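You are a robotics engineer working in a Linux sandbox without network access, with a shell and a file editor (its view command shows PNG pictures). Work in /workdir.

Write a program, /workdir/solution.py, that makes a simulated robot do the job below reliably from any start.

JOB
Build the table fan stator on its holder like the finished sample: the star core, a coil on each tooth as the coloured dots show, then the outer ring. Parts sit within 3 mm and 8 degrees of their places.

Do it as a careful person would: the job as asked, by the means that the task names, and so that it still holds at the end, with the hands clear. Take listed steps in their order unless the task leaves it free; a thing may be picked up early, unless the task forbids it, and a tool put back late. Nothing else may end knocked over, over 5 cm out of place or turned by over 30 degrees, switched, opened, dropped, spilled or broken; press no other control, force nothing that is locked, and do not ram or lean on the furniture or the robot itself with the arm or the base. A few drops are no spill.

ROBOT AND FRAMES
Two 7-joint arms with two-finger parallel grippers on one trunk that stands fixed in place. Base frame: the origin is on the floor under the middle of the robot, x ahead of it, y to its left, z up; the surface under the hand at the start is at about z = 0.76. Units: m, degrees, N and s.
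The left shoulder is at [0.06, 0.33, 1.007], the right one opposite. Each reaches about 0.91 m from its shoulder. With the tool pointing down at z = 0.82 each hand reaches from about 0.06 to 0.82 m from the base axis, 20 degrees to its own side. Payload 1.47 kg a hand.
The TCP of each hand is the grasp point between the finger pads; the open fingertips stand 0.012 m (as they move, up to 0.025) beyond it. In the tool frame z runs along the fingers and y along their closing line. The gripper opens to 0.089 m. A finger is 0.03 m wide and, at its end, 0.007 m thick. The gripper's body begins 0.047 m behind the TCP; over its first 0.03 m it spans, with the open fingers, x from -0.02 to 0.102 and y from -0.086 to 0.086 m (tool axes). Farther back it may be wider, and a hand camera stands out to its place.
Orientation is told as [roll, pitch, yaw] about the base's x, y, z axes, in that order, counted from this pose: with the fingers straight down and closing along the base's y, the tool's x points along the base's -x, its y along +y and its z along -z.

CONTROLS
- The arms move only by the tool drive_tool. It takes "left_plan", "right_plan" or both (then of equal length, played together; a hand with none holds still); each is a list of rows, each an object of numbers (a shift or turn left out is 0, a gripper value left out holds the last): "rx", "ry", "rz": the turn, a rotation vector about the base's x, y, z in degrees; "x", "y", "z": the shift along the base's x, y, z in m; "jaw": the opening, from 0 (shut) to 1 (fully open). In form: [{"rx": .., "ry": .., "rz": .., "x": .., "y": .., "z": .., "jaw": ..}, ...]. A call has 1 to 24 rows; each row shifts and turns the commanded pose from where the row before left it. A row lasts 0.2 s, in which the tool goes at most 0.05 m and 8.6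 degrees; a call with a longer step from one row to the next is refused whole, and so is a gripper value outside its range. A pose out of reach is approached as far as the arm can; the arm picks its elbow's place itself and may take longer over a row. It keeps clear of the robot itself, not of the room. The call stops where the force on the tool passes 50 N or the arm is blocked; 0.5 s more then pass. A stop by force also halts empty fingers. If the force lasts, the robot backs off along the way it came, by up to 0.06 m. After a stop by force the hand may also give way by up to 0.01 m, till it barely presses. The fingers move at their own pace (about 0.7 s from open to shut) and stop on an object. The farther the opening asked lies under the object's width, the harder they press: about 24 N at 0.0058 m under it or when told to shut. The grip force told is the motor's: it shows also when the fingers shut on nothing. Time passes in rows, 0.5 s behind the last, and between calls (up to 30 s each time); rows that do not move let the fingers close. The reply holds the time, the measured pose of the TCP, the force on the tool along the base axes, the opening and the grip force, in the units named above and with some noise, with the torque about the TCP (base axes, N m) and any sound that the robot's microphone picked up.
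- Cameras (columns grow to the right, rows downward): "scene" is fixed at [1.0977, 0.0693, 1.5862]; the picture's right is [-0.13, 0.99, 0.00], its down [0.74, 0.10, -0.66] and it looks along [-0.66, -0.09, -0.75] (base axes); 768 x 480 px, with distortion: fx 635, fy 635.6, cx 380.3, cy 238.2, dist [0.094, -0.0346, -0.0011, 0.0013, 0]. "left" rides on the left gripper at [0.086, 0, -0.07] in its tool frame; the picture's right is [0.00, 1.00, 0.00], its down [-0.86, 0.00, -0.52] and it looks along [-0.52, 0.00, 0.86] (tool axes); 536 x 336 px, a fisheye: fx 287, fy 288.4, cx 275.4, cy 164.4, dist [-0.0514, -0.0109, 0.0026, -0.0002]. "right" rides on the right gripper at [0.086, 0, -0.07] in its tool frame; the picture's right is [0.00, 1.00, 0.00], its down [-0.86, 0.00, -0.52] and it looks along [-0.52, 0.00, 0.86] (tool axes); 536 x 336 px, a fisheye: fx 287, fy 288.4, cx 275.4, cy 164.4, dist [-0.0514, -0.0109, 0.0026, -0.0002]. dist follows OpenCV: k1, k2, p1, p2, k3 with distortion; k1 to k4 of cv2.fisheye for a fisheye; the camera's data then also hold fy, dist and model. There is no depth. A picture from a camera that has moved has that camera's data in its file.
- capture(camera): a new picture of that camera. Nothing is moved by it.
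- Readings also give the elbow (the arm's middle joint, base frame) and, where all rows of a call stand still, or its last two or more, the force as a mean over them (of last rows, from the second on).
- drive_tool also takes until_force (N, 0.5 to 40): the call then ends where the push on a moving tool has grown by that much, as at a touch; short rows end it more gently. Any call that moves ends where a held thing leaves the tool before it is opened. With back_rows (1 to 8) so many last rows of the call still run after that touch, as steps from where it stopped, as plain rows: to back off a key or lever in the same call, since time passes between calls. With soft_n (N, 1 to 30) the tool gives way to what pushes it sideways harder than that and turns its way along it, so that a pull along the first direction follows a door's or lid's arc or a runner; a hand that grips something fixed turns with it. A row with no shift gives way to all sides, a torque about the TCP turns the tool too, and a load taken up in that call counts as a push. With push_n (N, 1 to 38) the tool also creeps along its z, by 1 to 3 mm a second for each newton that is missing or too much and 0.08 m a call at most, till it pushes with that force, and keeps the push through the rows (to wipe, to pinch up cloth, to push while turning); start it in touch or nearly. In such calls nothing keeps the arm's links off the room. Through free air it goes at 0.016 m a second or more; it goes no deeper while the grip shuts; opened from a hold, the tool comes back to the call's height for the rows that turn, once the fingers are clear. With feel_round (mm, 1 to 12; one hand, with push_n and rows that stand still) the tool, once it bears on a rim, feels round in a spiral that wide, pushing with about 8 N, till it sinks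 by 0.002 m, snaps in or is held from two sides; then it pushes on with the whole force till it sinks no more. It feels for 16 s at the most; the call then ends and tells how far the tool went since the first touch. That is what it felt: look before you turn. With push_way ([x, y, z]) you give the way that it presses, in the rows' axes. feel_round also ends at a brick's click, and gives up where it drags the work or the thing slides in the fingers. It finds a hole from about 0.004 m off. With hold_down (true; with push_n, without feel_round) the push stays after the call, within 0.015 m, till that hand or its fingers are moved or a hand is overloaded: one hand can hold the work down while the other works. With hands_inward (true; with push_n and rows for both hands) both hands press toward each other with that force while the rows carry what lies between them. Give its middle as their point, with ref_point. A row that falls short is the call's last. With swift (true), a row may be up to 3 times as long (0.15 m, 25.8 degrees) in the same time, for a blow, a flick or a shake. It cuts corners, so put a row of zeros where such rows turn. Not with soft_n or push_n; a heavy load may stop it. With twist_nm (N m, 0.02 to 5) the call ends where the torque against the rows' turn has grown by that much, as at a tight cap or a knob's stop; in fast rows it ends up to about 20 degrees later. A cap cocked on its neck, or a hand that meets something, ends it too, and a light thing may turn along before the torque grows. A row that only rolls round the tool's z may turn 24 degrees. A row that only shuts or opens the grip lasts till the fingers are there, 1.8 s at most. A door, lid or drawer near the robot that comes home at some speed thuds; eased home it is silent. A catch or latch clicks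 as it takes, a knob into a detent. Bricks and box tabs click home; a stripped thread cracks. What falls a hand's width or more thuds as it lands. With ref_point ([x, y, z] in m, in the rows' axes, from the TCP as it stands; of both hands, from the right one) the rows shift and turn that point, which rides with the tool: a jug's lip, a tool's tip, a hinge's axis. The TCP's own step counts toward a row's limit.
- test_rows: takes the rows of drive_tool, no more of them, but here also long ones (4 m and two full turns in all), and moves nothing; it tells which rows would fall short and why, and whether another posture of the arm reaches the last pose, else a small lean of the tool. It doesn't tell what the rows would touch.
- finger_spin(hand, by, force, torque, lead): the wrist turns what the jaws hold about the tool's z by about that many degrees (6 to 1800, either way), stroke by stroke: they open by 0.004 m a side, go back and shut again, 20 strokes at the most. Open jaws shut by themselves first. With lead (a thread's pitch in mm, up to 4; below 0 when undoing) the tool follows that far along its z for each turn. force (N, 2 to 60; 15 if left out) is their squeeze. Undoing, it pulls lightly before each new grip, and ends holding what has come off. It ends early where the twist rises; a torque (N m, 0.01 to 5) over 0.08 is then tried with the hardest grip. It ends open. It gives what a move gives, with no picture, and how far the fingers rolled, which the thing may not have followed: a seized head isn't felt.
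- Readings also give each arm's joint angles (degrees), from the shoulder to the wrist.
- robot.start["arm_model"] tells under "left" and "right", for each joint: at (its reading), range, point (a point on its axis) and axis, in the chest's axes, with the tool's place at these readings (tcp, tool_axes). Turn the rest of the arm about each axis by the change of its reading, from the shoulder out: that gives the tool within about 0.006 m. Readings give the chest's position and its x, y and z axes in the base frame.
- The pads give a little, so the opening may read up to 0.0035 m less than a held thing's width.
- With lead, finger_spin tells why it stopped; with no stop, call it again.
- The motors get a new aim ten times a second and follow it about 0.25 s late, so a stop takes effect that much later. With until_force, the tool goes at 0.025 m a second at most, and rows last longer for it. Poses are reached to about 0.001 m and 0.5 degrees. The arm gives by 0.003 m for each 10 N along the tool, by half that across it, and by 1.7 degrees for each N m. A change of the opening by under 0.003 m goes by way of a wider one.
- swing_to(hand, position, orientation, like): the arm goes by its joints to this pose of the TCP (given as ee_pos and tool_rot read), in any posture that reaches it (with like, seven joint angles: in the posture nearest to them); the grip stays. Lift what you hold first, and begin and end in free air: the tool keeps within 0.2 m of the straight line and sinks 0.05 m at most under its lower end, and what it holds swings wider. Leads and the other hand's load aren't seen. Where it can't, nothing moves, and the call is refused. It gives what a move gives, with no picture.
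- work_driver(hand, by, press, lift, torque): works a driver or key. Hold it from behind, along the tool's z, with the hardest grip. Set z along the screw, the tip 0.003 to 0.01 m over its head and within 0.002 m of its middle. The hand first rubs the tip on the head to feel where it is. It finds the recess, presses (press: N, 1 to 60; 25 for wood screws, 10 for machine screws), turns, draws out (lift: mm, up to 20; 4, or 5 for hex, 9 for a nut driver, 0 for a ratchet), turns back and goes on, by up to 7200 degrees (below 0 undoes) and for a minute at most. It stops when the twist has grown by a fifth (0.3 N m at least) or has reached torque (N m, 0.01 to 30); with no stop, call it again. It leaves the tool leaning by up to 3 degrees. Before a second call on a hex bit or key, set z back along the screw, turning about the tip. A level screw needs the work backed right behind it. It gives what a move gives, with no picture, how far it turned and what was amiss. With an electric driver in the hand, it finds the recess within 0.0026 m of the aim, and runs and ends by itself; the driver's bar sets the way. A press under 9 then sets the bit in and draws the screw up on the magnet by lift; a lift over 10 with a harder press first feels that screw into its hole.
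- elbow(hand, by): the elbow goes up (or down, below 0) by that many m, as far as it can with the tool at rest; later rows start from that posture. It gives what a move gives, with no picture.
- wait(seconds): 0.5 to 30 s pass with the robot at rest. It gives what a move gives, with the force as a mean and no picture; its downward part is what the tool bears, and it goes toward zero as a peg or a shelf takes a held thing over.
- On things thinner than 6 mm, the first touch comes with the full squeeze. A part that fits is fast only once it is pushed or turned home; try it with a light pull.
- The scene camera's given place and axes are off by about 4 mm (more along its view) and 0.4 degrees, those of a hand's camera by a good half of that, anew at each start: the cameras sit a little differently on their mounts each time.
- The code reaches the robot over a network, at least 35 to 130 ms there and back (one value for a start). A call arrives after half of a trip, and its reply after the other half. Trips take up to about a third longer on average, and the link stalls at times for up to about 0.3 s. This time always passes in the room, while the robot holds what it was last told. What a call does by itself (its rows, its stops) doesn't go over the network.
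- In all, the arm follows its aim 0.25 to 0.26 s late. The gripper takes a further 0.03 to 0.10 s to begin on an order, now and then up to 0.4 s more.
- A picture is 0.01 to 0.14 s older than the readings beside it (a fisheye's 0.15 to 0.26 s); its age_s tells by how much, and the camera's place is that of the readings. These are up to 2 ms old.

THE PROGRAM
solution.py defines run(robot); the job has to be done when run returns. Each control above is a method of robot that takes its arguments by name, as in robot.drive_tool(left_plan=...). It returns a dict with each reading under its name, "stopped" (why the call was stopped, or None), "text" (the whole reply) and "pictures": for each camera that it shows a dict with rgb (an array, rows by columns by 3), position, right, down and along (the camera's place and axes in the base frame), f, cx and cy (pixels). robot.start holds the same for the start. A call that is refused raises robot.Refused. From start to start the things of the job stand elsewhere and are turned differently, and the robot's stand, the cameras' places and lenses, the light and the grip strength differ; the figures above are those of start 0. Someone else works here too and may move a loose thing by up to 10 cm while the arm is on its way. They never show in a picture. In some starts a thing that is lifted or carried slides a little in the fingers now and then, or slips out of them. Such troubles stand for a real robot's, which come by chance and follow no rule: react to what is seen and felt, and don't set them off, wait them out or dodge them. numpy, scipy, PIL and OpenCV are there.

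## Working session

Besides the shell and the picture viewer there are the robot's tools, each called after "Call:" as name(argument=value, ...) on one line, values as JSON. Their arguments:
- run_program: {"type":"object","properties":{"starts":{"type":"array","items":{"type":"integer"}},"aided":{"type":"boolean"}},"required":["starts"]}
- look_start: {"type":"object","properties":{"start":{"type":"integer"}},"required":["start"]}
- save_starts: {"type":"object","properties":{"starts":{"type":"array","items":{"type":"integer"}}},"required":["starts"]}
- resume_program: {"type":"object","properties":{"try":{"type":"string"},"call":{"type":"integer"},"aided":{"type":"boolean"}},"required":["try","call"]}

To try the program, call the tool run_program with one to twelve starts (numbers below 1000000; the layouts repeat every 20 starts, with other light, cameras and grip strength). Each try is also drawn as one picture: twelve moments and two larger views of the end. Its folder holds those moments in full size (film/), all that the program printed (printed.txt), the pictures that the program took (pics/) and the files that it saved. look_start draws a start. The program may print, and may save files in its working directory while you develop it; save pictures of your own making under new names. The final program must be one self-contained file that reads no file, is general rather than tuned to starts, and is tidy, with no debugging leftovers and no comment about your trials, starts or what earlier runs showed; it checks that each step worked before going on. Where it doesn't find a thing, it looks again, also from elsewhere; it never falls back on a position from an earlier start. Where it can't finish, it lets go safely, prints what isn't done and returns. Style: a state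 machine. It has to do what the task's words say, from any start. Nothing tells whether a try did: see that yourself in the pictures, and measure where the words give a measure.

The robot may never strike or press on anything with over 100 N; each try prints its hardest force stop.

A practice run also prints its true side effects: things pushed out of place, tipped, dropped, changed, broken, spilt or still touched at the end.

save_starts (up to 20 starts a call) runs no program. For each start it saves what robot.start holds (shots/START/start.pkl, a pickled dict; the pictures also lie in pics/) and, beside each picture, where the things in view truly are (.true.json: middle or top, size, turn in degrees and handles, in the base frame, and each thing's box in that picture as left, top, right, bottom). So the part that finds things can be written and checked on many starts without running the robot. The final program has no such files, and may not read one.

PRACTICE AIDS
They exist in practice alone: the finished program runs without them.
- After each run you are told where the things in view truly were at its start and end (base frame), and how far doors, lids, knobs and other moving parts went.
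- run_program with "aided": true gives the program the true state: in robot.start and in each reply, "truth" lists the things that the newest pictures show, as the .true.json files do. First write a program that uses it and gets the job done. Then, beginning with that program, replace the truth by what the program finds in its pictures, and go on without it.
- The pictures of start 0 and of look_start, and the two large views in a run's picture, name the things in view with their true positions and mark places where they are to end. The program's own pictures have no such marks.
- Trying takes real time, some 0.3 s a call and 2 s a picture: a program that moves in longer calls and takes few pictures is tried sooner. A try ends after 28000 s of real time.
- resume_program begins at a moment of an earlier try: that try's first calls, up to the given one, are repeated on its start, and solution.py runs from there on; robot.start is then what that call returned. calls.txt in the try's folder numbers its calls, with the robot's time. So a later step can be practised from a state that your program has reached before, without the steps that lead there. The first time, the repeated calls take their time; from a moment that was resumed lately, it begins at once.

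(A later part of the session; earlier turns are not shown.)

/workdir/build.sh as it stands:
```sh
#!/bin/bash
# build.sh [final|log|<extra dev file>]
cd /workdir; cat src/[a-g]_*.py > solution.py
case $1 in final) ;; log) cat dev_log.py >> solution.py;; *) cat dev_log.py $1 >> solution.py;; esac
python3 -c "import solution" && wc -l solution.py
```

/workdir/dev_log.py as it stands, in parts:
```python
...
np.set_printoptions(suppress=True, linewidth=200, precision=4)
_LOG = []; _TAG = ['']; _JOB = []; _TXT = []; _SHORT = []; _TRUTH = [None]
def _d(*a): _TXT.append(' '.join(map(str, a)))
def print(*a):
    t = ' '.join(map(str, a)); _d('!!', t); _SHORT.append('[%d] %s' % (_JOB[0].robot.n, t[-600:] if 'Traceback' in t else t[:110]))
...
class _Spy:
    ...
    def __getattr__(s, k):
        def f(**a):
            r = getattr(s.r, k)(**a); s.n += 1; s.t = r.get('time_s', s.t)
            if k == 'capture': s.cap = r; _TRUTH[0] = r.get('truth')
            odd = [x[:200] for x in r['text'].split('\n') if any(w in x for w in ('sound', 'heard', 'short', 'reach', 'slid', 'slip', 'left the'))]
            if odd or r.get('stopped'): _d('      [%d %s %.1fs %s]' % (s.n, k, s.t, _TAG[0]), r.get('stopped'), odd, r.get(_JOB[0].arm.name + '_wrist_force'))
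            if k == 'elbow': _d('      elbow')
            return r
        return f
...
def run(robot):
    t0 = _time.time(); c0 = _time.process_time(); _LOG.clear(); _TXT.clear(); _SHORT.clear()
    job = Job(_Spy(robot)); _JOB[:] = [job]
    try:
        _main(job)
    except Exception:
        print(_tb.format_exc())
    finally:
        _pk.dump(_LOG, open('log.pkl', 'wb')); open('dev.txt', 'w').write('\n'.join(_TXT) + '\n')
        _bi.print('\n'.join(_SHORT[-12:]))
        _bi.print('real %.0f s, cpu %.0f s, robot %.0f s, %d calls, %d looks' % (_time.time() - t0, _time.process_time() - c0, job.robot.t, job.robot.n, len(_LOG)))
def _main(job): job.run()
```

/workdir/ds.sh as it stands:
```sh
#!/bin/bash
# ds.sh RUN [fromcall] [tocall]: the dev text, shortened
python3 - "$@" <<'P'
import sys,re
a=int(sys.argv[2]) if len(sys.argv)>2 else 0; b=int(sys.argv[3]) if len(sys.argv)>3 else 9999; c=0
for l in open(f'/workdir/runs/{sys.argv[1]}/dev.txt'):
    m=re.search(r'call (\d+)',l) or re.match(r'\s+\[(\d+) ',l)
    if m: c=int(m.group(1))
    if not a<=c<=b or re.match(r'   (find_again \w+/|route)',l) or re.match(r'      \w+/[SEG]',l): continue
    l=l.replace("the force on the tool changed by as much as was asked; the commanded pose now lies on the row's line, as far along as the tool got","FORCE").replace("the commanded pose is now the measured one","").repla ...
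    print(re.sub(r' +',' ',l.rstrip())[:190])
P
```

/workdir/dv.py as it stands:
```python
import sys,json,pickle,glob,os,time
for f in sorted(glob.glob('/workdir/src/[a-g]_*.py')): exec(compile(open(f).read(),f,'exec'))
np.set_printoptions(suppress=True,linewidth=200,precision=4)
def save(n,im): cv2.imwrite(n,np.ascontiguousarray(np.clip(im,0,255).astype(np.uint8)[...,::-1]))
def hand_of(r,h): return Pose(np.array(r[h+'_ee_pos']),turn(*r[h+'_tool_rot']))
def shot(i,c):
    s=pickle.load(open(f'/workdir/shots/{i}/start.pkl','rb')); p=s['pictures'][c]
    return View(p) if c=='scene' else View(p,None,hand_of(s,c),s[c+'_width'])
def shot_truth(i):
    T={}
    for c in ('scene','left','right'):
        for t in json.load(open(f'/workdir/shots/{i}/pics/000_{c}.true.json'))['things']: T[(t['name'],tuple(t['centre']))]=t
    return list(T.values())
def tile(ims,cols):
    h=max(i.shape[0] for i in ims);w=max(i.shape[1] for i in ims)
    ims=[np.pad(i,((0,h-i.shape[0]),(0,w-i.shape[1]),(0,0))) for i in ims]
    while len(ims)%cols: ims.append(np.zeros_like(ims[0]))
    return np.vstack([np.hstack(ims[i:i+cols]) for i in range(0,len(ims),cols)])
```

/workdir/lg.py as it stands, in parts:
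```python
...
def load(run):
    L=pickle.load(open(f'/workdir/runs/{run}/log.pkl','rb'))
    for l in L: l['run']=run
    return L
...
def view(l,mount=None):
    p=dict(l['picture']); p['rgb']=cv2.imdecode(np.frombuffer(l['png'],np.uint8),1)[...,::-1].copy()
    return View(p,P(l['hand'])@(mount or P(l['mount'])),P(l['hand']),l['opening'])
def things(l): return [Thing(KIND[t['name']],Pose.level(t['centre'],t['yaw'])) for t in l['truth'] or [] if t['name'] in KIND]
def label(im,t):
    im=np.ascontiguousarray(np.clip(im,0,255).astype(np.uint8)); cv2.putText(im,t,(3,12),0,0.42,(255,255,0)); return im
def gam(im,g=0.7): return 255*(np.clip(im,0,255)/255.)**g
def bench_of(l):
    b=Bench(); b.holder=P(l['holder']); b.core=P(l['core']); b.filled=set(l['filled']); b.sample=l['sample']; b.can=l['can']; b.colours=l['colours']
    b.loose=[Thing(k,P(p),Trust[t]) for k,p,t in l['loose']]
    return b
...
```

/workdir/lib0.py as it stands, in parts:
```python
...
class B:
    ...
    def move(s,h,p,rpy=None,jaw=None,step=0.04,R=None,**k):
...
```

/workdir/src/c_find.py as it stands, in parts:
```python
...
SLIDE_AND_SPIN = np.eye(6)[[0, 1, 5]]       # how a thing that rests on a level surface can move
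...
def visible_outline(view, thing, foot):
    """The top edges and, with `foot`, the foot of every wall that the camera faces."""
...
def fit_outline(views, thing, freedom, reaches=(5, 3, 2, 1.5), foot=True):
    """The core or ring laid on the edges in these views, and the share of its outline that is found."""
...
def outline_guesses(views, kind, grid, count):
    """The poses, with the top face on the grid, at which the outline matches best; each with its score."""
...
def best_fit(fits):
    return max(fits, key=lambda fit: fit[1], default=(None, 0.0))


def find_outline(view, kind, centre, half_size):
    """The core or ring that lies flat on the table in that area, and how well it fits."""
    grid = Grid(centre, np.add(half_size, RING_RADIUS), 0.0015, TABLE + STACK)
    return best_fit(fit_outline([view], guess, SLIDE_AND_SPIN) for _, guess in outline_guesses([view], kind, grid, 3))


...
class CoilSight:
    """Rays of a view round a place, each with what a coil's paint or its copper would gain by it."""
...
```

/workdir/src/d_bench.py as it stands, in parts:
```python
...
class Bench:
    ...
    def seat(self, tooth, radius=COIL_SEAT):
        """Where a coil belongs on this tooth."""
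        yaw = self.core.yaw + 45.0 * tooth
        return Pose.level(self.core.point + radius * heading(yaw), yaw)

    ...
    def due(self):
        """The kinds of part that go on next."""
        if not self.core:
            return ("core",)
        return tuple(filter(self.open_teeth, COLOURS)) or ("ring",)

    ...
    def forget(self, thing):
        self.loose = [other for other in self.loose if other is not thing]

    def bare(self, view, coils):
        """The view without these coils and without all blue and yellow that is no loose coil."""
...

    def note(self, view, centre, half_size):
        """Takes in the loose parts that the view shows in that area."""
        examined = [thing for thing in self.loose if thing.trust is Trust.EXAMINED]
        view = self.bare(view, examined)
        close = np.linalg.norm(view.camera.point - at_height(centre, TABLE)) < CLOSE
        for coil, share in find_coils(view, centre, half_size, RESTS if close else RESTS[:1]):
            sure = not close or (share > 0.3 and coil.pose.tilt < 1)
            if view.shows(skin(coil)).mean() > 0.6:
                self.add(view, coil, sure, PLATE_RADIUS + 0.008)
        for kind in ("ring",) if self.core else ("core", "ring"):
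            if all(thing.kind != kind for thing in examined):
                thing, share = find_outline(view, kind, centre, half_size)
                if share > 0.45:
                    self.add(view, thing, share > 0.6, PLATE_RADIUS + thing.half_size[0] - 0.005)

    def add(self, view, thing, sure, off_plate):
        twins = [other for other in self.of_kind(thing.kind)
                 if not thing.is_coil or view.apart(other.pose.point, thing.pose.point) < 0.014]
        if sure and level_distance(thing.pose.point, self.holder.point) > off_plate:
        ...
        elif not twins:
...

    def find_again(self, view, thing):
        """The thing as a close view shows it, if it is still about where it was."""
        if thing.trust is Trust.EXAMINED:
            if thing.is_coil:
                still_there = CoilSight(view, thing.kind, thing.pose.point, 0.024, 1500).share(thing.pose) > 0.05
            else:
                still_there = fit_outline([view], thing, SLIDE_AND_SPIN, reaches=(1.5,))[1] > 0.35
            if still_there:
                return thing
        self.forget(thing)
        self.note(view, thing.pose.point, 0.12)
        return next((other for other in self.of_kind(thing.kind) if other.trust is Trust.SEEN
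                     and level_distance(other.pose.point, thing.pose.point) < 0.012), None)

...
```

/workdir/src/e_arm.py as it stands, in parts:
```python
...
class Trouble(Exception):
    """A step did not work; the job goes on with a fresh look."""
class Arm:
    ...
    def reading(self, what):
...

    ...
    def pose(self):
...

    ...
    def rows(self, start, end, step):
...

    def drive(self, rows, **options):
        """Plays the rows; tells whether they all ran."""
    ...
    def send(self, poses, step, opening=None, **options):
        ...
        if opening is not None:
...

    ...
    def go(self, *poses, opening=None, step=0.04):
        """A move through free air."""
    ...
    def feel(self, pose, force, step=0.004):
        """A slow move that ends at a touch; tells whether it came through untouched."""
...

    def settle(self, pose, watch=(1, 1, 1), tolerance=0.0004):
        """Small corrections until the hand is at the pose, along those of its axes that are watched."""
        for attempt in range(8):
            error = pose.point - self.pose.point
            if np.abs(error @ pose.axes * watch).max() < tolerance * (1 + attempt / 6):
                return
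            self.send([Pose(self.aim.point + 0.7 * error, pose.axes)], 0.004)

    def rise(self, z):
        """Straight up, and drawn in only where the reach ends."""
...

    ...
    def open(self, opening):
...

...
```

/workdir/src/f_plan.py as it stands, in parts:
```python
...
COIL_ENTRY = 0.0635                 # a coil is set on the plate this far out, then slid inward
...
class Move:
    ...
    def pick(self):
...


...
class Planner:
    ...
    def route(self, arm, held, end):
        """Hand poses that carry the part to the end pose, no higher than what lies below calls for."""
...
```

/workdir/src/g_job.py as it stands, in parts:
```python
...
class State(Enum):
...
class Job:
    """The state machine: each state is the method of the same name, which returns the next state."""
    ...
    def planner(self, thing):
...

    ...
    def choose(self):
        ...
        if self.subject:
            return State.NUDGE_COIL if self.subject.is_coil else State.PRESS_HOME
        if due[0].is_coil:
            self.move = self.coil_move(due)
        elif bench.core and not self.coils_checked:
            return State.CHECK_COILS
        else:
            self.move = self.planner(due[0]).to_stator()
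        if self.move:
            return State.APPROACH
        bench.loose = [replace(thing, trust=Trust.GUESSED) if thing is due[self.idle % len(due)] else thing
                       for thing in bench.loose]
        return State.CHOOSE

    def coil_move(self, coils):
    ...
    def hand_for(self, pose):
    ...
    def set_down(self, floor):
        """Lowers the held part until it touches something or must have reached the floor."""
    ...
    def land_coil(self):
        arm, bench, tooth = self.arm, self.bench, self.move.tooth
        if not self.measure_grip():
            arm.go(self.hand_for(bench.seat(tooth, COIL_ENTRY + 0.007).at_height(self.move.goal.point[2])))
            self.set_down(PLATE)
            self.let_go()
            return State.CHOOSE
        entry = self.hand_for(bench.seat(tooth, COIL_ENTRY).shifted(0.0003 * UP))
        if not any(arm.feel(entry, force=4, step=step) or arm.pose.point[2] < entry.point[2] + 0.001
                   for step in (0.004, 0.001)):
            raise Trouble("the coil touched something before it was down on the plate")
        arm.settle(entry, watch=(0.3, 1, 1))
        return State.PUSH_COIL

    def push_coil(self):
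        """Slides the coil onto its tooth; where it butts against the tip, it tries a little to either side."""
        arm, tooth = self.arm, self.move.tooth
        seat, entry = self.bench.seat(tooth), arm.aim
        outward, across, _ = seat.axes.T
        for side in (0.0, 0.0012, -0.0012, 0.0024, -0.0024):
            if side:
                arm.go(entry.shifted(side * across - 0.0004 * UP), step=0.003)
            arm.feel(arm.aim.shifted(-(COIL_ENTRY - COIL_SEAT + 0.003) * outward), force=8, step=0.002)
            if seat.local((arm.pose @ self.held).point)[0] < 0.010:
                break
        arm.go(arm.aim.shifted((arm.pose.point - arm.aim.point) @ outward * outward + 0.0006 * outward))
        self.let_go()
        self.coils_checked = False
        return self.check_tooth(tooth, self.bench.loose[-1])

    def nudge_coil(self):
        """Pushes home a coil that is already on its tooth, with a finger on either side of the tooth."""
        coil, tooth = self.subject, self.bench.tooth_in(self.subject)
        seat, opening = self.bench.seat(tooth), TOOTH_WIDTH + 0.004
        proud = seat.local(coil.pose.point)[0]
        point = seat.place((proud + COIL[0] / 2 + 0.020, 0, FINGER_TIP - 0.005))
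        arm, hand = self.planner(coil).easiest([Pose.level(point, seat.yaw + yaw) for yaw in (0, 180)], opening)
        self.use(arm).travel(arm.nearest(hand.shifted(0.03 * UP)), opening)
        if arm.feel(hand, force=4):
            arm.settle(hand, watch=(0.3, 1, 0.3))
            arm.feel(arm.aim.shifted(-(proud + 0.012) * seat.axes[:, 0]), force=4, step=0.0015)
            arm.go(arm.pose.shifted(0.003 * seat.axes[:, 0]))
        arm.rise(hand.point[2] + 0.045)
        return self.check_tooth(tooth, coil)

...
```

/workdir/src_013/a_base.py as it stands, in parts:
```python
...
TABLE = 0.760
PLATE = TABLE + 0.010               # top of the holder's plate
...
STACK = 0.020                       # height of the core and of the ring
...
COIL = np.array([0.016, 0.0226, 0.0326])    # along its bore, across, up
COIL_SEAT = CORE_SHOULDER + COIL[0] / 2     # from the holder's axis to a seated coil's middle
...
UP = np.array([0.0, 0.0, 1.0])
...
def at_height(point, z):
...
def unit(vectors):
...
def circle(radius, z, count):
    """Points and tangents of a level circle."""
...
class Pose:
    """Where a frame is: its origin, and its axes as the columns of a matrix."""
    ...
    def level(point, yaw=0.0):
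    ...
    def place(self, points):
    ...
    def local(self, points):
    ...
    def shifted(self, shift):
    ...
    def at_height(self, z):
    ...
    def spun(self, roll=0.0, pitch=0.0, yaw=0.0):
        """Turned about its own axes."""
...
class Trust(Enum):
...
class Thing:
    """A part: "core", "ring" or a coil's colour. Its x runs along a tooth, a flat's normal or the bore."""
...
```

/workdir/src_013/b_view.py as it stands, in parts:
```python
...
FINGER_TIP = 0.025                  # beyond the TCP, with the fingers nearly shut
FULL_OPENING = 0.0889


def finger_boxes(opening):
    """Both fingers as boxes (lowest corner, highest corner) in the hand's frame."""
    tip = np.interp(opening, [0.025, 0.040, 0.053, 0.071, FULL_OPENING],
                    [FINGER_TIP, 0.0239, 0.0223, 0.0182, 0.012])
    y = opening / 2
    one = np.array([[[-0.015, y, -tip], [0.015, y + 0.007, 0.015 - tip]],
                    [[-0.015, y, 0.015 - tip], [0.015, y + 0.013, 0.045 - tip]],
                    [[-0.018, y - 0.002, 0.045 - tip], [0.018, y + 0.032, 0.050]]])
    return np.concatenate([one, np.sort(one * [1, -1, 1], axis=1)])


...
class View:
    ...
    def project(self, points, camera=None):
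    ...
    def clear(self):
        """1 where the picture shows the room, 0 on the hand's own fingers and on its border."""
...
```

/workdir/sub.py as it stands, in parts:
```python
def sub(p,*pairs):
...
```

```bash
cd /workdir && ./ds.sh 015_start15 265 300 | grep -v "elbow"; ./ds.sh 015_start15 346 400 | grep -v "fit_coil\|elbow"; echo; ./ds.sh 015_start6 | grep -v "elbow\|check_coils\|fit_coil push\|fit_coil exam" | tail -32
```

```text
-- move call 273 t=388 right yellow/S [ 89.6 -96.3 16.3] yaw 43 tilt 0 <err [ 0.5 -0.2 0.3] yaw 1, tt 0> tooth None cost 1.6 grasp [ 0. 0. -25.] gyaw 90 pick tilt 0 cpu 0.9
-- stand_coil call 289 t=417
 [291 drive_tool 419.7s stand_coil] stopped in row 8 (right hand): FORCE [] [0.3, -0.1, 0.9]
-- examine call 293 t=422 yellow/G [-74.7 -99.8 16.9] yaw 45 tilt 0 <err [-43.8 -69.7 -9.1] yaw -0, tt 0>
 examine_coil yellow/S [ -74.8 -100.1 15.6] yaw -134 tilt 2 <err [ 0.1 -0. -0.4] yaw 1, tt 0> share 0.37
-- nudge_coil call 347 t=500 blue/E [-45.2 0.1 26.2] yaw -180 tilt 0 <err [-0.3 -0.8 0.2] yaw 0, tt 0>
 [350 drive_tool 510.3s nudge_coil] stopped in row 9 (left hand): FORCE [] [-0.9, -0.2, 0.2]
-- nudge_coil call 354 t=513 blue/E [ 0.1 -46.1 26.2] yaw -91 tilt 0 <err [-0.1 0. 0.2] yaw -1, tt 0>
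 [357 drive_tool 521.9s nudge_coil] stopped in row 11 (left hand): FORCE [] [0.6, -1.3, -0.6]
-- move call 361 t=525 left ring/S [ 18.9 -207.5 10. ] yaw 34 tilt 0 <err [-0.2 -0.4 0. ] yaw 0, tt 0> tooth None cost 1.6 grasp [ 0. 56. -21.] gyaw 0 pick tilt 0 cpu 0.1
 find_again None
-- search call 369 t=533 ['ring']
 holder [0.5899 0.1001 0.77 ] 0.06 sample [0.6219 0.4241 0.803 ] can [ 0.7439 -0.1519 0.805 ]
-- move call 375 t=546 right ring/S [ 18.3 -207.1 10. ] yaw 33 tilt 0 <err [-0.8 -0. 0. ] yaw -1, tt 0> tooth None cost 1.5 grasp [ 0. 56. -21.] gyaw 0 pick tilt 0 cpu 0.1
-- lower_on call 387 t=563
 fit_outline [-1.2 -0.2 -1.4] rot [-0.5 0.1 0.4] share 0.74 w 0.0078 ring/S [-0. 0.9 62.5] yaw -90 tilt 0 <err [-0.1 -0.1 -0.5] yaw 0, tt 1>
 measure_grip SLID
 fit_outline [-0.2 0.1 0.1] rot [-0.2 -0.3 -1.2] share 0.75 w 0.0078 ring/S [-0.2 0.7 63.8] yaw -91 tilt 0 <err [-0.3 -0.2 -0.2] yaw -1, tt 1>
-- examine call 397 t=572 ring/G [-0.5 0.5 45.8] yaw -90 tilt 0 <err [ -0.6 -0.4 -18.2] yaw 0, tt 1>
 examine_outline ring/S [ 0.4 0.7 26.2] yaw 45 tilt 0 <err [ 0.3 -0.2 0.2] yaw 0, tt 0> share 0.70

 measure_grip SLID
 [205 drive_tool 304.0s land_coil] stopped in row 8 (left hand): FORCE [] [0.6, -0.3, -0.3]
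-- examine call 207 t=306 blue/G [-70.5 -0.3 25.4] yaw -180 tilt 0 <err [ -5.6 -0.9 -44.6] yaw -0, tt 0>
 examine_coil blue/S [-69.4 -0.2 26.3] yaw -180 tilt 0 <err [-0.5 0.3 0.3] yaw 0, tt 0> share 0.49
-- move call 220 t=327 left blue/E [-69.4 -0.2 26.3] yaw -180 tilt 0 <err [-0.5 0.3 0.3] yaw 0, tt 0> tooth 4 cost 0.0 grasp [-11. 0. -29.] gyaw 0 pick tilt 0 cpu 0.2
 fit_coil land_coil [ 0.7 0. -0.7] rot [ 0. 0.7 -0. ] share 0.76 across 0.2 w 0.0227 blue/S [-63.2 -0.1 70.2] yaw -180 tilt 0 <err [-0.3 0.4 0.2] yaw -0, tt 0>
 [237 drive_tool 352.9s push_coil] stopped in row 13 (left hand): FORCE [] [-0.8, -1.0, 0.8]
-- move call 242 t=357 left yellow/S [ -78.4 -228.3 16.3] yaw -269 tilt 0 <err [-0.5 0.2 0.3] yaw -2, tt 0> tooth 1 cost 1.1 grasp [-11. 0. -29.] gyaw 0 pick tilt 0 cpu 0.2
 fit_coil land_coil [ 0.7 -0. -1.3] rot [ 0. -0. 0.] share 0.67 across 0.2 w 0.0231 yellow/S [44.8 44.5 70.2] yaw 45 tilt 0 <err [-0.3 -0. 0.2] yaw -0, tt 0>
-- move call 265 t=389 left blue/S [-102. 310.4 16.3] yaw -261 tilt 0 <err [-0.1 -1.1 0.3] yaw -6, tt 0> tooth 6 cost 1.2 grasp [-11. 0. -29.] gyaw 0 pick tilt 0 cpu 0.1
 fit_coil land_coil [-0.4 -0. 0.4] rot [-0. 1.2 -0. ] share 0.77 across 0.1 w 0.0230 blue/S [ -0.5 -64. 70.2] yaw -90 tilt 0 <err [0.4 0.5 0.2] yaw 0, tt 0>
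-- move call 289 t=426 left blue/S [ 99.1 -66.6 16.3] yaw 61 tilt 0 <err [ 0.9 -2.1 0.3] yaw -7, tt 0> tooth 0 cost 2.1 grasp [-11. 0. -29.] gyaw 0 pick tilt 0 cpu 0.0
 fit_coil land_coil [ 0.7 0. -0.7] rot [ 0. -0.5 -0. ] share 0.73 across 0.1 w 0.0226 blue/S [63.2 -1. 70.7] yaw -0 tilt 0 <err [0.1 0.5 0.7] yaw -0, tt 0>
-- move call 314 t=461 right yellow/S [ 16.8 -265.8 16.3] yaw -196 tilt 0 <err [-0.3 -0.4 0.3] yaw -1, tt 0> tooth None cost 0.7 grasp [ 0. -0. -25.] gyaw -180 pick tilt 22 cpu 0.5
-- move call 322 t=476 left yellow/S [ 20.3 -265.7 16.3] yaw -6 tilt 0 <err [ 3.1 -0.3 0.3] yaw 9, tt 0> tooth None cost 0.7 grasp [ 0. 0. -25.] gyaw 0 pick tilt 22 cpu 0.5
-- stand_coil call 335 t=501
 [337 drive_tool 504.3s stand_coil] stopped in row 8 (left hand): FORCE [] [0.3, -0.8, 0.8]
-- examine call 339 t=507 yellow/G [ -25.9 -250.2 16.4] yaw 0 tilt 0 <err [-43.1 15.2 0.4] yaw 15, tt 0>
 examine_coil yellow/S [ -29.1 -250.1 16.4] yaw -180 tilt 1 <err [0.7 0.4 0.4] yaw 0, tt 0> share 0.44
-- move call 353 t=534 right yellow/E [ -29.1 -250.1 16.4] yaw -180 tilt 1 <err [0.7 0.4 0.4] yaw 0, tt 0> tooth 7 cost 2.6 grasp [-11. 0. -29.] gyaw 0 pick tilt 1 cpu 0.0
 fit_coil land_coil [-0.8 0. -0.2] rot [ 0. 0.9 -0. ] share 0.80 across 0.7 w 0.0226 yellow/S [ 45.2 -44.9 70.9] yaw -45 tilt 0 <err [ 0.1 -0.4 -0.1] yaw -0, tt 1>
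-- move call 391 t=596 left ring/S [ 15.2 -160.4 10. ] yaw 3 tilt 0 <err [1.1 0. 0. ] yaw -0, tt 0> tooth None cost 1.4 grasp [ 0. 56. -21.] gyaw 0 pick tilt 0 cpu 0.1
 find_again None
-- examine call 398 t=605 ring/G [ 14.4 -161.2 10. ] yaw 3 tilt 0 <err [ 0.3 -0.7 0. ] yaw 0, tt 0>
 examine_outline ring/S [ 14.4 -160.5 9.6] yaw 2 tilt 0 <err [ 0.3 -0. -0.4] yaw -1, tt 0> share 0.69
-- move call 410 t=622 left ring/E [ 14.4 -160.5 9.6] yaw 2 tilt 0 <err [ 0.3 -0. -0.4] yaw -1, tt 0> tooth None cost 1.7 grasp [ 0. -56. -21.] gyaw 0 pick tilt 0 cpu 0.1
-- lower_on call 422 t=640
 fit_outline [-1.1 0.5 -0.3] rot [ 0.9 0.1 -0. ] share 0.72 w 0.0080 ring/S [-0.1 -1.3 64.5] yaw 90 tilt 1 <err [-0.2 -0.9 0.5] yaw -0, tt 1>
-- examine call 429 t=648 ring/G [-0.3 -0.1 47. ] yaw 90 tilt 0 <err [ -0.4 0.3 -17. ] yaw -0, tt 1>
 examine_outline ring/S [-0.5 0.3 26.4] yaw 0 tilt 0 <err [ 0.4 -0.2 0.4] yaw 0, tt 0> share 0.68
-- finish call 442 t=667
!! The stator is built.
```

```bash
cd /workdir && cat > t18.py <<'E'
from lg import *
ims=[]
for run,a,b in (('015_start15',362,369),('015_start6',392,398),('015_start6',315,330)):
    for l in load(run):
        if a<=l['call']<=b and l['tag']=='approach':
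            v=view(l); B=bench_of(l); k=l['move']['kind']; im=gam(v.rgb).astype(np.uint8).copy()
            if k=='ring':
                vv=B.bare(v,[]); t,s=find_outline(vv,k,l['move']['start'][0],0.12); T=[x for x in things(l) if x.kind==k][0]
                print(run,l['call'],s,(t.pose.point-T.pose.point)*1000,fit_outline([vv],T,SLIDE_AND_SPIN)[1],fit_outline([v],T,SLIDE_AND_SPIN)[1])
                im[vv.clear<0.5]//=2
                for p in v.project(t.pose.place(visible_outline(v,t,True)[0])): cv2.circle(im,tuple(int(x) for x in p),1,(255,0,0),-1)
            ims.append(label(im,f"{run} {l['call']}"))
save('v/a.png',tile(ims,3))
E
python3 t18.py
```

```text
015_start15 365 0.7068082 [-0.6452 -0.2242  0.    ] 0.7030169 0.71728355
015_start15 368 0.26833862 [ 3.6027 -5.3883  0.    ] 0.5986652 0.60115564
015_start6 394 0.68077457 [ 0.1824 -0.1134  0.    ] 0.68017817 0.68017817
015_start6 397 0.5911098 [ 0.2642 -0.7184  0.    ] 0.5834257 0.5834257
```

View /workdir/v/a.png

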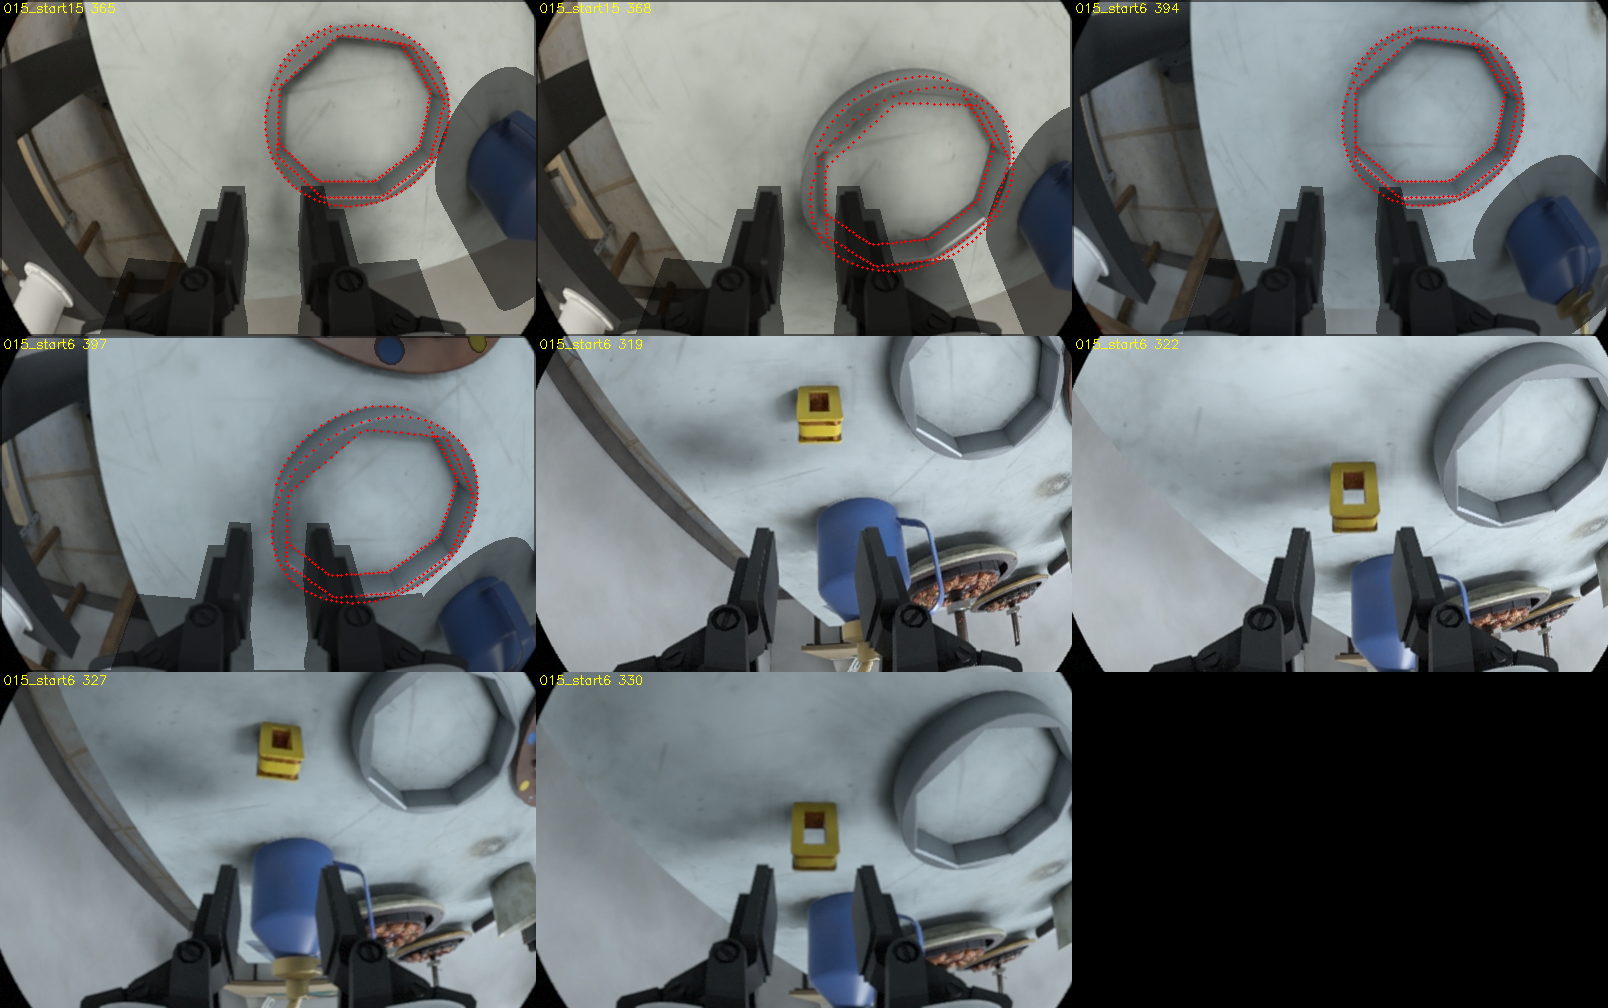

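```bash
cd /workdir && cat > ed.py <<'E'
from sub import sub
sub('src/d_bench.py',
("""        if thing.trust is Trust.EXAMINED:
            if thing.is_coil:
                still_there = CoilSight(view, thing.kind, thing.pose.point, 0.024, 1500).share(thing.pose) > 0.05
            else:
                still_there = fit_outline([view], thing, SLIDE_AND_SPIN, reaches=(1.5,))[1] > 0.35
            if still_there:
                return thing
        self.forget(thing)
        self.note(view, thing.pose.point, 0.12)
""","""        examined = thing.trust is Trust.EXAMINED
        if thing.is_coil:
            if examined and CoilSight(view, thing.kind, thing.pose.point, 0.024, 1500).share(thing.pose) > 0.05:
                return thing
        elif examined and fit_outline([view], thing, SLIDE_AND_SPIN, reaches=(1.5,))[1] > 0.35:
            return thing
        self.forget(thing)
        self.note(view, thing.pose.point, 0.12, expected=thing)
"""),
("""    def note(self, view, centre, half_size):""","""    def note(self, view, centre, half_size, expected=None):"""),
("""                thing, share = find_outline(view, kind, centre, half_size)
                if share > 0.45:
                    self.add(view, thing, share > 0.6,""","""                hints = [thing for thing in [expected, *self.loose] if thing and thing.kind == kind]
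                thing, share = find_outline(view, kind, centre, half_size, hints)
                if share > 0.45:
                    self.add(view, thing, share > 0.53,"""),
)
sub('src/c_find.py',
("""def find_outline(view, kind, centre, half_size):""","""def find_outline(view, kind, centre, half_size, hints):"""),
("""    return best_fit(fit_outline([view], guess, SLIDE_AND_SPIN) for _, guess in outline_guesses([view], kind, grid, 3))
""","""    guesses = [guess for _, guess in outline_guesses([view], kind, grid, 3)]
    guesses += [Thing(kind, Pose.level(at_height(hint.pose.point, TABLE + STACK / 2), hint.pose.yaw)) for hint in hints]
    return best_fit(fit_outline([view], guess, SLIDE_AND_SPIN) for guess in guesses)
"""))
sub('src/e_arm.py',
("""            error = pose.point - self.pose.point
            if np.abs(error @ pose.axes * watch).max() < tolerance * (1 + attempt / 6):
                return
            self.send([Pose(self.aim.point + 0.7 * error, pose.axes)], 0.004)
""","""            error = (pose.point - self.pose.point) @ pose.axes * watch
            if np.abs(error).max() < tolerance * (1 + attempt / 6):
                return
            self.send([Pose(self.aim.point + 0.7 * pose.axes @ error, pose.axes)], 0.004)
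"""))
sub('src/g_job.py',
("""        if self.move:
            return State.APPROACH
        bench.loose = [replace(thing, trust=Trust.GUESSED) if thing is due[self.idle % len(due)] else thing
                       for thing in bench.loose]
        return State.CHOOSE
""","""        self.subject = self.move.thing if self.move else due[self.idle % len(due)]
        well_known = self.move and (self.move.pick.tilt < 15 or self.subject.trust is Trust.EXAMINED)
        return State.APPROACH if well_known else State.EXAMINE
"""),
("""        entry = self.hand_for(bench.seat(tooth, COIL_ENTRY).shifted(0.0003 * UP))
        if not any(arm.feel(entry, force=4, step=step) or arm.pose.point[2] < entry.point[2] + 0.001
                   for step in (0.004, 0.001)):
            raise Trouble("the coil touched something before it was down on the plate")
        arm.settle(entry, watch=(0.3, 1, 1))
""","""        entry = self.hand_for(bench.seat(tooth, COIL_ENTRY))
        self.set_down(PLATE)
        if arm.pose.point[2] > entry.point[2] + 0.0025:
            raise Trouble("the coil touched down higher than the plate should be")
        arm.settle(entry.at_height(arm.pose.point[2] + 0.0005), watch=(0.3, 1, 1), tolerance=0.00035)
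"""),
("""                arm.go(entry.shifted(side * across - 0.0004 * UP), step=0.003)
            arm.feel(arm.aim.shifted(-(COIL_ENTRY - COIL_SEAT + 0.003) * outward), force=8, step=0.002)
            if seat.local((arm.pose @ self.held).point)[0] < 0.010:
                break
        arm.go(arm.aim.shifted((arm.pose.point - arm.aim.point) @ outward * outward + 0.0006 * outward))
""","""                arm.go(entry.shifted(side * across), step=0.003)
            arm.feel(arm.aim.shifted(-(proud() + 0.0003) * outward), force=8, step=0.002)
            if proud() < 0.010:
                break
"""),
("""        outward, across, _ = seat.axes.T
""","""        outward, across, _ = seat.axes.T

        def proud():
            return seat.local((arm.pose @ self.held).point)[0]

"""),
("""        proud = seat.local(coil.pose.point)[0]
        point = seat.place((proud + COIL[0] / 2 + 0.020, 0, FINGER_TIP - 0.005))
""","""        touch = (COIL[0] + FINGER_WIDTH) / 2
        point = seat.place((seat.local(coil.pose.point)[0] + touch + 0.005, 0, FINGER_TIP - 0.005))
"""),
("""            arm.feel(arm.aim.shifted(-(proud + 0.012) * seat.axes[:, 0]), force=4, step=0.0015)
""","""            way = seat.local(arm.pose.point)[0] - touch + 0.0004
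            arm.feel(arm.aim.shifted(-way * seat.axes[:, 0]), force=6, step=0.0015)
"""),
)
sub('src/b_view.py',("FULL_OPENING = 0.0889\n","FINGER_WIDTH, FULL_OPENING = 0.030, 0.0889\n"),
("""    y = opening / 2
    one = np.array([[[-0.015, y, -tip], [0.015, y + 0.007, 0.015 - tip]],
                    [[-0.015, y, 0.015 - tip], [0.015, y + 0.013, 0.045 - tip]],""","""    x, y = FINGER_WIDTH / 2, opening / 2
    one = np.array([[[-x, y, -tip], [x, y + 0.007, 0.015 - tip]],
                    [[-x, y, 0.015 - tip], [x, y + 0.013, 0.045 - tip]],"""))
sub('dev_log.py',
("            if k == 'elbow': _d('      elbow')\n","""            if k != 'capture':
                j = _JOB[0]; n = j.arm.name; H = j.bench.holder; rows = a.get(n + '_plan', [])
                _TRACE.append('%d %s %s %s n=%d d=%s jaw=%s -> %s %s w %.4f F %s %s' % (s.n, _TAG[0], n[0], k[:5], len(rows), np.array([sum(x.get(c, 0) for x in rows) * 1000 for c in 'xyz']).round(1), rows and rows[0].get('jaw'),
                    ((np.array(r[n + '_ee_pos']) - (at_height(H.point, TABLE) if H else 0)) * 1000).round(1), r[n + '_tool_rot'], r[n + '_width'], r[n + '_wrist_force'], (r.get('stopped') or '')[:50]))
"""),
("_LOG = []; _TAG","_TRACE = []; _LOG = []; _TAG"),
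("open('dev.txt', 'w').write('\\n'.join(_TXT) + '\\n')","open('dev.txt', 'w').write('\\n'.join(_TXT) + '\\n'); open('trace.txt', 'w').write('\\n'.join(_TRACE) + '\\n')"),
("_LOG.clear(); _TXT.clear()","_TRACE.clear(); _LOG.clear(); _TXT.clear()"),
)
E
python3 ed.py && ./build.sh log
```

```text
1750 solution.py
```

```bash
cd /workdir && cat > dev_drop.py <<'E'


# ---------------- dev: deliberate drops
_FAULTS = {'core': {0: 'off'}, 'coil': {1: 'pitch', 3: 'roll', 5: 'plate', 7: 'stator'}, 'ring': {0: 'off'}}
_carry = Job.carry; _DONE = set()
def _faulty_carry(self):
    arm, m = self.arm, self.move; kind = 'coil' if m.thing.is_coil else m.thing.kind
    n = len(self.bench.filled) if kind == 'coil' else 0
    f = _FAULTS[kind].get(n)
    if not f or (kind, n) in _DONE or (kind == 'coil' and m.tooth is None): return _carry(self)
    _DONE.add((kind, n))
    way = self.planner(m.thing).route(arm, self.held, m.goal)
    arm.go(way[0], step=0.015)
    if f in ('pitch', 'roll'):
        p = arm.aim.shifted(0.025 * UP); arm.go(p); arm.go(p.spun(**{f: 38}))
    else:
        arm.go(*way[1:], step=0.03)
        if f == 'plate': arm.go(arm.aim.spun(roll=20))
        if f == 'stator': arm.go(arm.aim.shifted(-0.022 * m.goal.axes[:, 0]))
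        if f == 'off': arm.go(arm.aim.shifted(0.018 * unit(at_height(m.start.point - m.goal.point, 0))))
    arm.open(arm.reading('width') + 0.02); arm.rise(arm.aim.point[2] + 0.04); arm.drive([{'jaw': 0.0}])
    raise Trouble('DROP ' + kind + ' ' + f)
Job.carry = _faulty_carry
def _main(job): _DONE.clear(); job.run()
E
./build.sh dev_drop.py
```

```text
1774 solution.py
```

Call:
run_program(starts=[21,24,31,33], aided=true)

```text
start 21: the program ran to its end; ended at 1537 s after 1060 calls; force stops 0; side effects: none; picture: runs/016_start21/film.png
truly, at the start (base frame, m): star core middle [0.586, 0.181, 0.77], turned -102.0 degrees; blue coil middle [0.461, -0.122, 0.776], turned 60.0 degrees; blue coil middle [0.46, 0.123, 0.776], turned -73.0 degrees; blue coil middle [0.484, 0.04, 0.776], turned -8.0 degrees; blue coil middle [0.474, -0.015, 0.776], turned 95.0 degrees; yellow coil middle [0.592, -0.29, 0.776], turned -114.0 degrees; yellow coil middle [0.515, -0.31, 0.776], turned 118.0 degrees; yellow coil middle [0.501, -0.057, 0.776], turned 146.0 degrees; yellow coil middle [0.667, -0.091, 0.776], turned 166.0 degrees; outer ring middle [0.62, -0.185, 0.77], turned -81.0 degrees; finished sample stator middle [0.624, 0.325, 0.79], turned -90.0 degrees
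truly, at the end (base frame, m): star core middle [0.59, 0.001, 0.786], turned -135.0 degrees; blue coil middle [0.59, -0.042, 0.786], turned 90.0 degrees; blue coil middle [0.632, 0.001, 0.786], turned -179.0 degrees; blue coil middle [0.546, 0.001, 0.786], turned 0.0 degrees; blue coil middle [0.59, 0.044, 0.786], turned 91.0 degrees; yellow coil middle [0.62, -0.029, 0.786], turned -45.0 degrees; yellow coil middle [0.621, 0.032, 0.786], turned -134.0 degrees; yellow coil middle [0.559, -0.03, 0.786], turned -135.0 degrees; yellow coil middle [0.559, 0.031, 0.786], turned 135.0 degrees; outer ring middle [0.595, -0.019, 0.804], turned -46.0 degrees; finished sample stator middle [0.624, 0.325, 0.79], turned -90.0 degrees
[662] carry: DROP coil stator
[690] slid
[724] slid
[783] nudge_coil
[792] nudge_coil
[819] carry: DROP ring off
[892] search
[907] search
[977] search
[1007] search
[1029] search
[1060] Not seated: 4 of the coils, the outer ring
real 2648 s, cpu 93 s, robot 1537 s, 1060 calls, 223 looks

start 24: the program ran to its end; ended at 470 s after 321 calls; force stops 0; side effects: none; picture: runs/016_start24/film.png
truly, at the start (base frame, m): star core middle [0.48, 0.209, 0.77], turned 108.0 degrees; blue coil middle [0.352, -0.084, 0.776], turned -57.0 degrees; blue coil middle [0.334, 0.123, 0.776], turned -150.0 degrees; blue coil middle [0.341, -0.042, 0.776], turned -113.0 degrees; blue coil middle [0.361, 0.269, 0.776], turned -111.0 degrees; yellow coil middle [0.304, 0.015, 0.776], turned -100.0 degrees; yellow coil middle [0.34, -0.168, 0.776], turned 141.0 degrees; yellow coil middle [0.491, -0.278, 0.776], turned -128.0 degrees; yellow coil middle [0.324, 0.075, 0.776], turned -115.0 degrees; outer ring middle [0.473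, -0.138, 0.77], turned -95.0 degrees; finished sample stator middle [0.474, 0.375, 0.79], turned -90.0 degrees; oil can middle [0.605, -0.24, 0.853], turned 110.0 degrees; rewound fan stator middle [0.75, -0.1, 0.837], turned 160.0 degrees; plastic tub middle [0.7, 0.14, 0.803], turned 90.0 degrees; rewound fan bottom cover middle [0.75, -0.1, 0.778], turned 160.0 degrees
truly, at the end (base frame, m): star core middle [0.44, 0.05, 0.786], turned 91.0 degrees; blue coil middle [0.336, -0.1, 0.776], turned 90.0 degrees; blue coil middle [0.398, 0.05, 0.786], turned -179.0 degrees; blue coil middle [0.341, -0.042, 0.776], turned -113.0 degrees; blue coil middle [0.439, 0.093, 0.786], turned -90.0 degrees; yellow coil middle [0.41, 0.02, 0.786], turned -135.0 degrees; yellow coil middle [0.34, -0.168, 0.776], turned 141.0 degrees; yellow coil middle [0.491, -0.278, 0.776], turned -128.0 degrees; yellow coil middle [0.361, 0.226, 0.776], turned 0.0 degrees; outer ring middle [0.473, -0.138, 0.77], turned -95.0 degrees; oil can middle [0.605, -0.24, 0.853], turned 110.0 degrees; rewound fan stator middle [0.75, -0.1, 0.837], turned 160.0 degrees; rewound fan bottom cover middle [0.75, -0.1, 0.778], turned 160.0 degrees
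[311] recover: the left arm fell short
[312] recover: the left arm fell short
[313] recover: the left arm fell short
[314] recover: the left arm fell short
[315] recover: the left arm fell short
[316] recover: the left arm fell short
[317] recover: the left arm fell short
[318] recover: the left arm fell short
[319] recover: the left arm fell short
[320] recover: the left arm fell short
[321] recover: the left arm fell short
[321] Not seated: 5 of the coils, the outer ring
real 714 s, cpu 24 s, robot 470 s, 321 calls, 55 looks

start 31: the program ran to its end; ended at 1250 s after 840 calls; force stops 0; side effects: none; picture: runs/016_start31/film.png
truly, at the start (base frame, m): star core middle [0.594, 0.034, 0.77], turned -27.0 degrees; blue coil middle [0.4, 0.23, 0.776], turned -105.0 degrees; blue coil middle [0.578, -0.138, 0.776], turned 13.0 degrees; blue coil middle [0.484, 0.06, 0.776], turned -163.0 degrees; blue coil middle [0.392, 0.108, 0.776], turned -140.0 degrees; yellow coil middle [0.409, -0.154, 0.776], turned -30.0 degrees; yellow coil middle [0.355, -0.121, 0.776], turned -60.0 degrees; yellow coil middle [0.456, -0.411, 0.776], turned 116.0 degrees; yellow coil middle [0.388, 0.068, 0.776], turned 74.0 degrees; outer ring middle [0.478, -0.265, 0.77], turned 157.0 degrees; finished sample stator middle [0.524, 0.275, 0.79], turned -90.0 degrees; oil can middle [0.655, -0.34, 0.853], turned 110.0 degrees; parts tray middle [0.7, 0.25, 0.772], turned 90.0 degrees; plastic tub middle [0.75, 0.04, 0.803], turned 90.0 degrees
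truly, at the end (base frame, m): star core middle [0.489, -0.049, 0.786], turned -45.0 degrees; blue coil middle [0.63, -0.083, 0.768], turned -172.0 degrees; blue coil middle [0.489, -0.093, 0.786], turned 90.0 degrees; blue coil middle [0.489, -0.006, 0.786], turned 90.0 degrees; blue coil middle [0.447, -0.049, 0.786], turned -180.0 degrees; yellow coil middle [0.458, -0.08, 0.786], turned 45.0 degrees; yellow coil middle [0.459, -0.019, 0.786], turned 135.0 degrees; yellow coil middle [0.521, -0.08, 0.786], turned 135.0 degrees; yellow coil middle [0.52, -0.019, 0.786], turned 45.0 degrees; outer ring middle [0.478, -0.265, 0.77], turned 157.0 degrees; finished sample stator middle [0.524, 0.275, 0.79], turned -90.0 degrees; oil can middle [0.655, -0.34, 0.853], turned 110.0 degrees
[56] carry: DROP core off
[140] carry: DROP coil pitch
[141] ready_arms
[170] stand_coil
[205] carry: the part slipped out of the fingers
[240] slid
[338] carry: DROP coil roll
[368] stand_coil
[460] carry: DROP coil plate
[473] search
[840] Not seated: 1 of the coils, the outer ring
real 2215 s, cpu 75 s, robot 1250 s, 840 calls, 196 looks

start 33: the program ran to its end; ended at 1466 s after 961 calls; force stops 0; side effects: none; picture: runs/016_start33/film.png
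truly, at the start (base frame, m): star core middle [0.499, 0.183, 0.77], turned 85.0 degrees; blue coil middle [0.328, 0.005, 0.776], turned 38.0 degrees; blue coil middle [0.413, 0.179, 0.776], turned 162.0 degrees; blue coil middle [0.352, -0.06, 0.776], turned -74.0 degrees; blue coil middle [0.369, 0.1, 0.776], turned -69.0 degrees; yellow coil middle [0.394, -0.114, 0.776], turned -149.0 degrees; yellow coil middle [0.529, 0.089, 0.776], turned 75.0 degrees; yellow coil middle [0.459, -0.124, 0.776], turned 85.0 degrees; yellow coil middle [0.388, -0.35, 0.776], turned -7.0 degrees; outer ring middle [0.465, -0.232, 0.77], turned -88.0 degrees; oil can middle [0.605, -0.29, 0.853], turned 110.0 degrees; finished sample stator middle [0.474, 0.325, 0.79], turned -90.0 degrees; rewound fan stator middle [0.75, -0.15, 0.837], turned 160.0 degrees; rewound fan bottom cover middle [0.75, -0.15, 0.778], turned 160.0 degrees; plastic tub middle [0.7, 0.09, 0.803], turned 90.0 degrees
truly, at the end (base frame, m): star core middle [0.44, 0.001, 0.786], turned 45.0 degrees; blue coil middle [0.397, 0.001, 0.786], turned 0.0 degrees; blue coil middle [0.483, 0.001, 0.786], turned -180.0 degrees; blue coil middle [0.44, -0.043, 0.786], turned -90.0 degrees; blue coil middle [0.44, 0.044, 0.786], turned -90.0 degrees; yellow coil middle [0.41, -0.029, 0.786], turned -135.0 degrees; yellow coil middle [0.409, 0.031, 0.786], turned -45.0 degrees; yellow coil middle [0.471, 0.032, 0.786], turned 45.0 degrees; yellow coil middle [0.47, -0.029, 0.786], turned 135.0 degrees; outer ring middle [0.44, -0.009, 0.802], turned -45.0 degrees; finished sample stator middle [0.474, 0.325, 0.79], turned -90.0 degrees; oil can middle [0.605, -0.29, 0.853], turned 110.0 degrees; grey fan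 top cover middle [0.658, 0.822, 0.833], turned 130.0 degrees; parts tray middle [0.65, 0.3, 0.772], turned 90.0 degrees; grey fan bottom cover middle [0.658, 0.822, 0.794], turned 130.0 degrees
[666] slid
[722] nudge_coil
[748] carry: DROP ring off
[809] search
[825] search
[855] search
[861] search
[889] search
[895] search
[935] search
[940] search
[961] Not seated: 3 of the coils, the outer ring
real 2493 s, cpu 89 s, robot 1466 s, 961 calls, 209 looks
```

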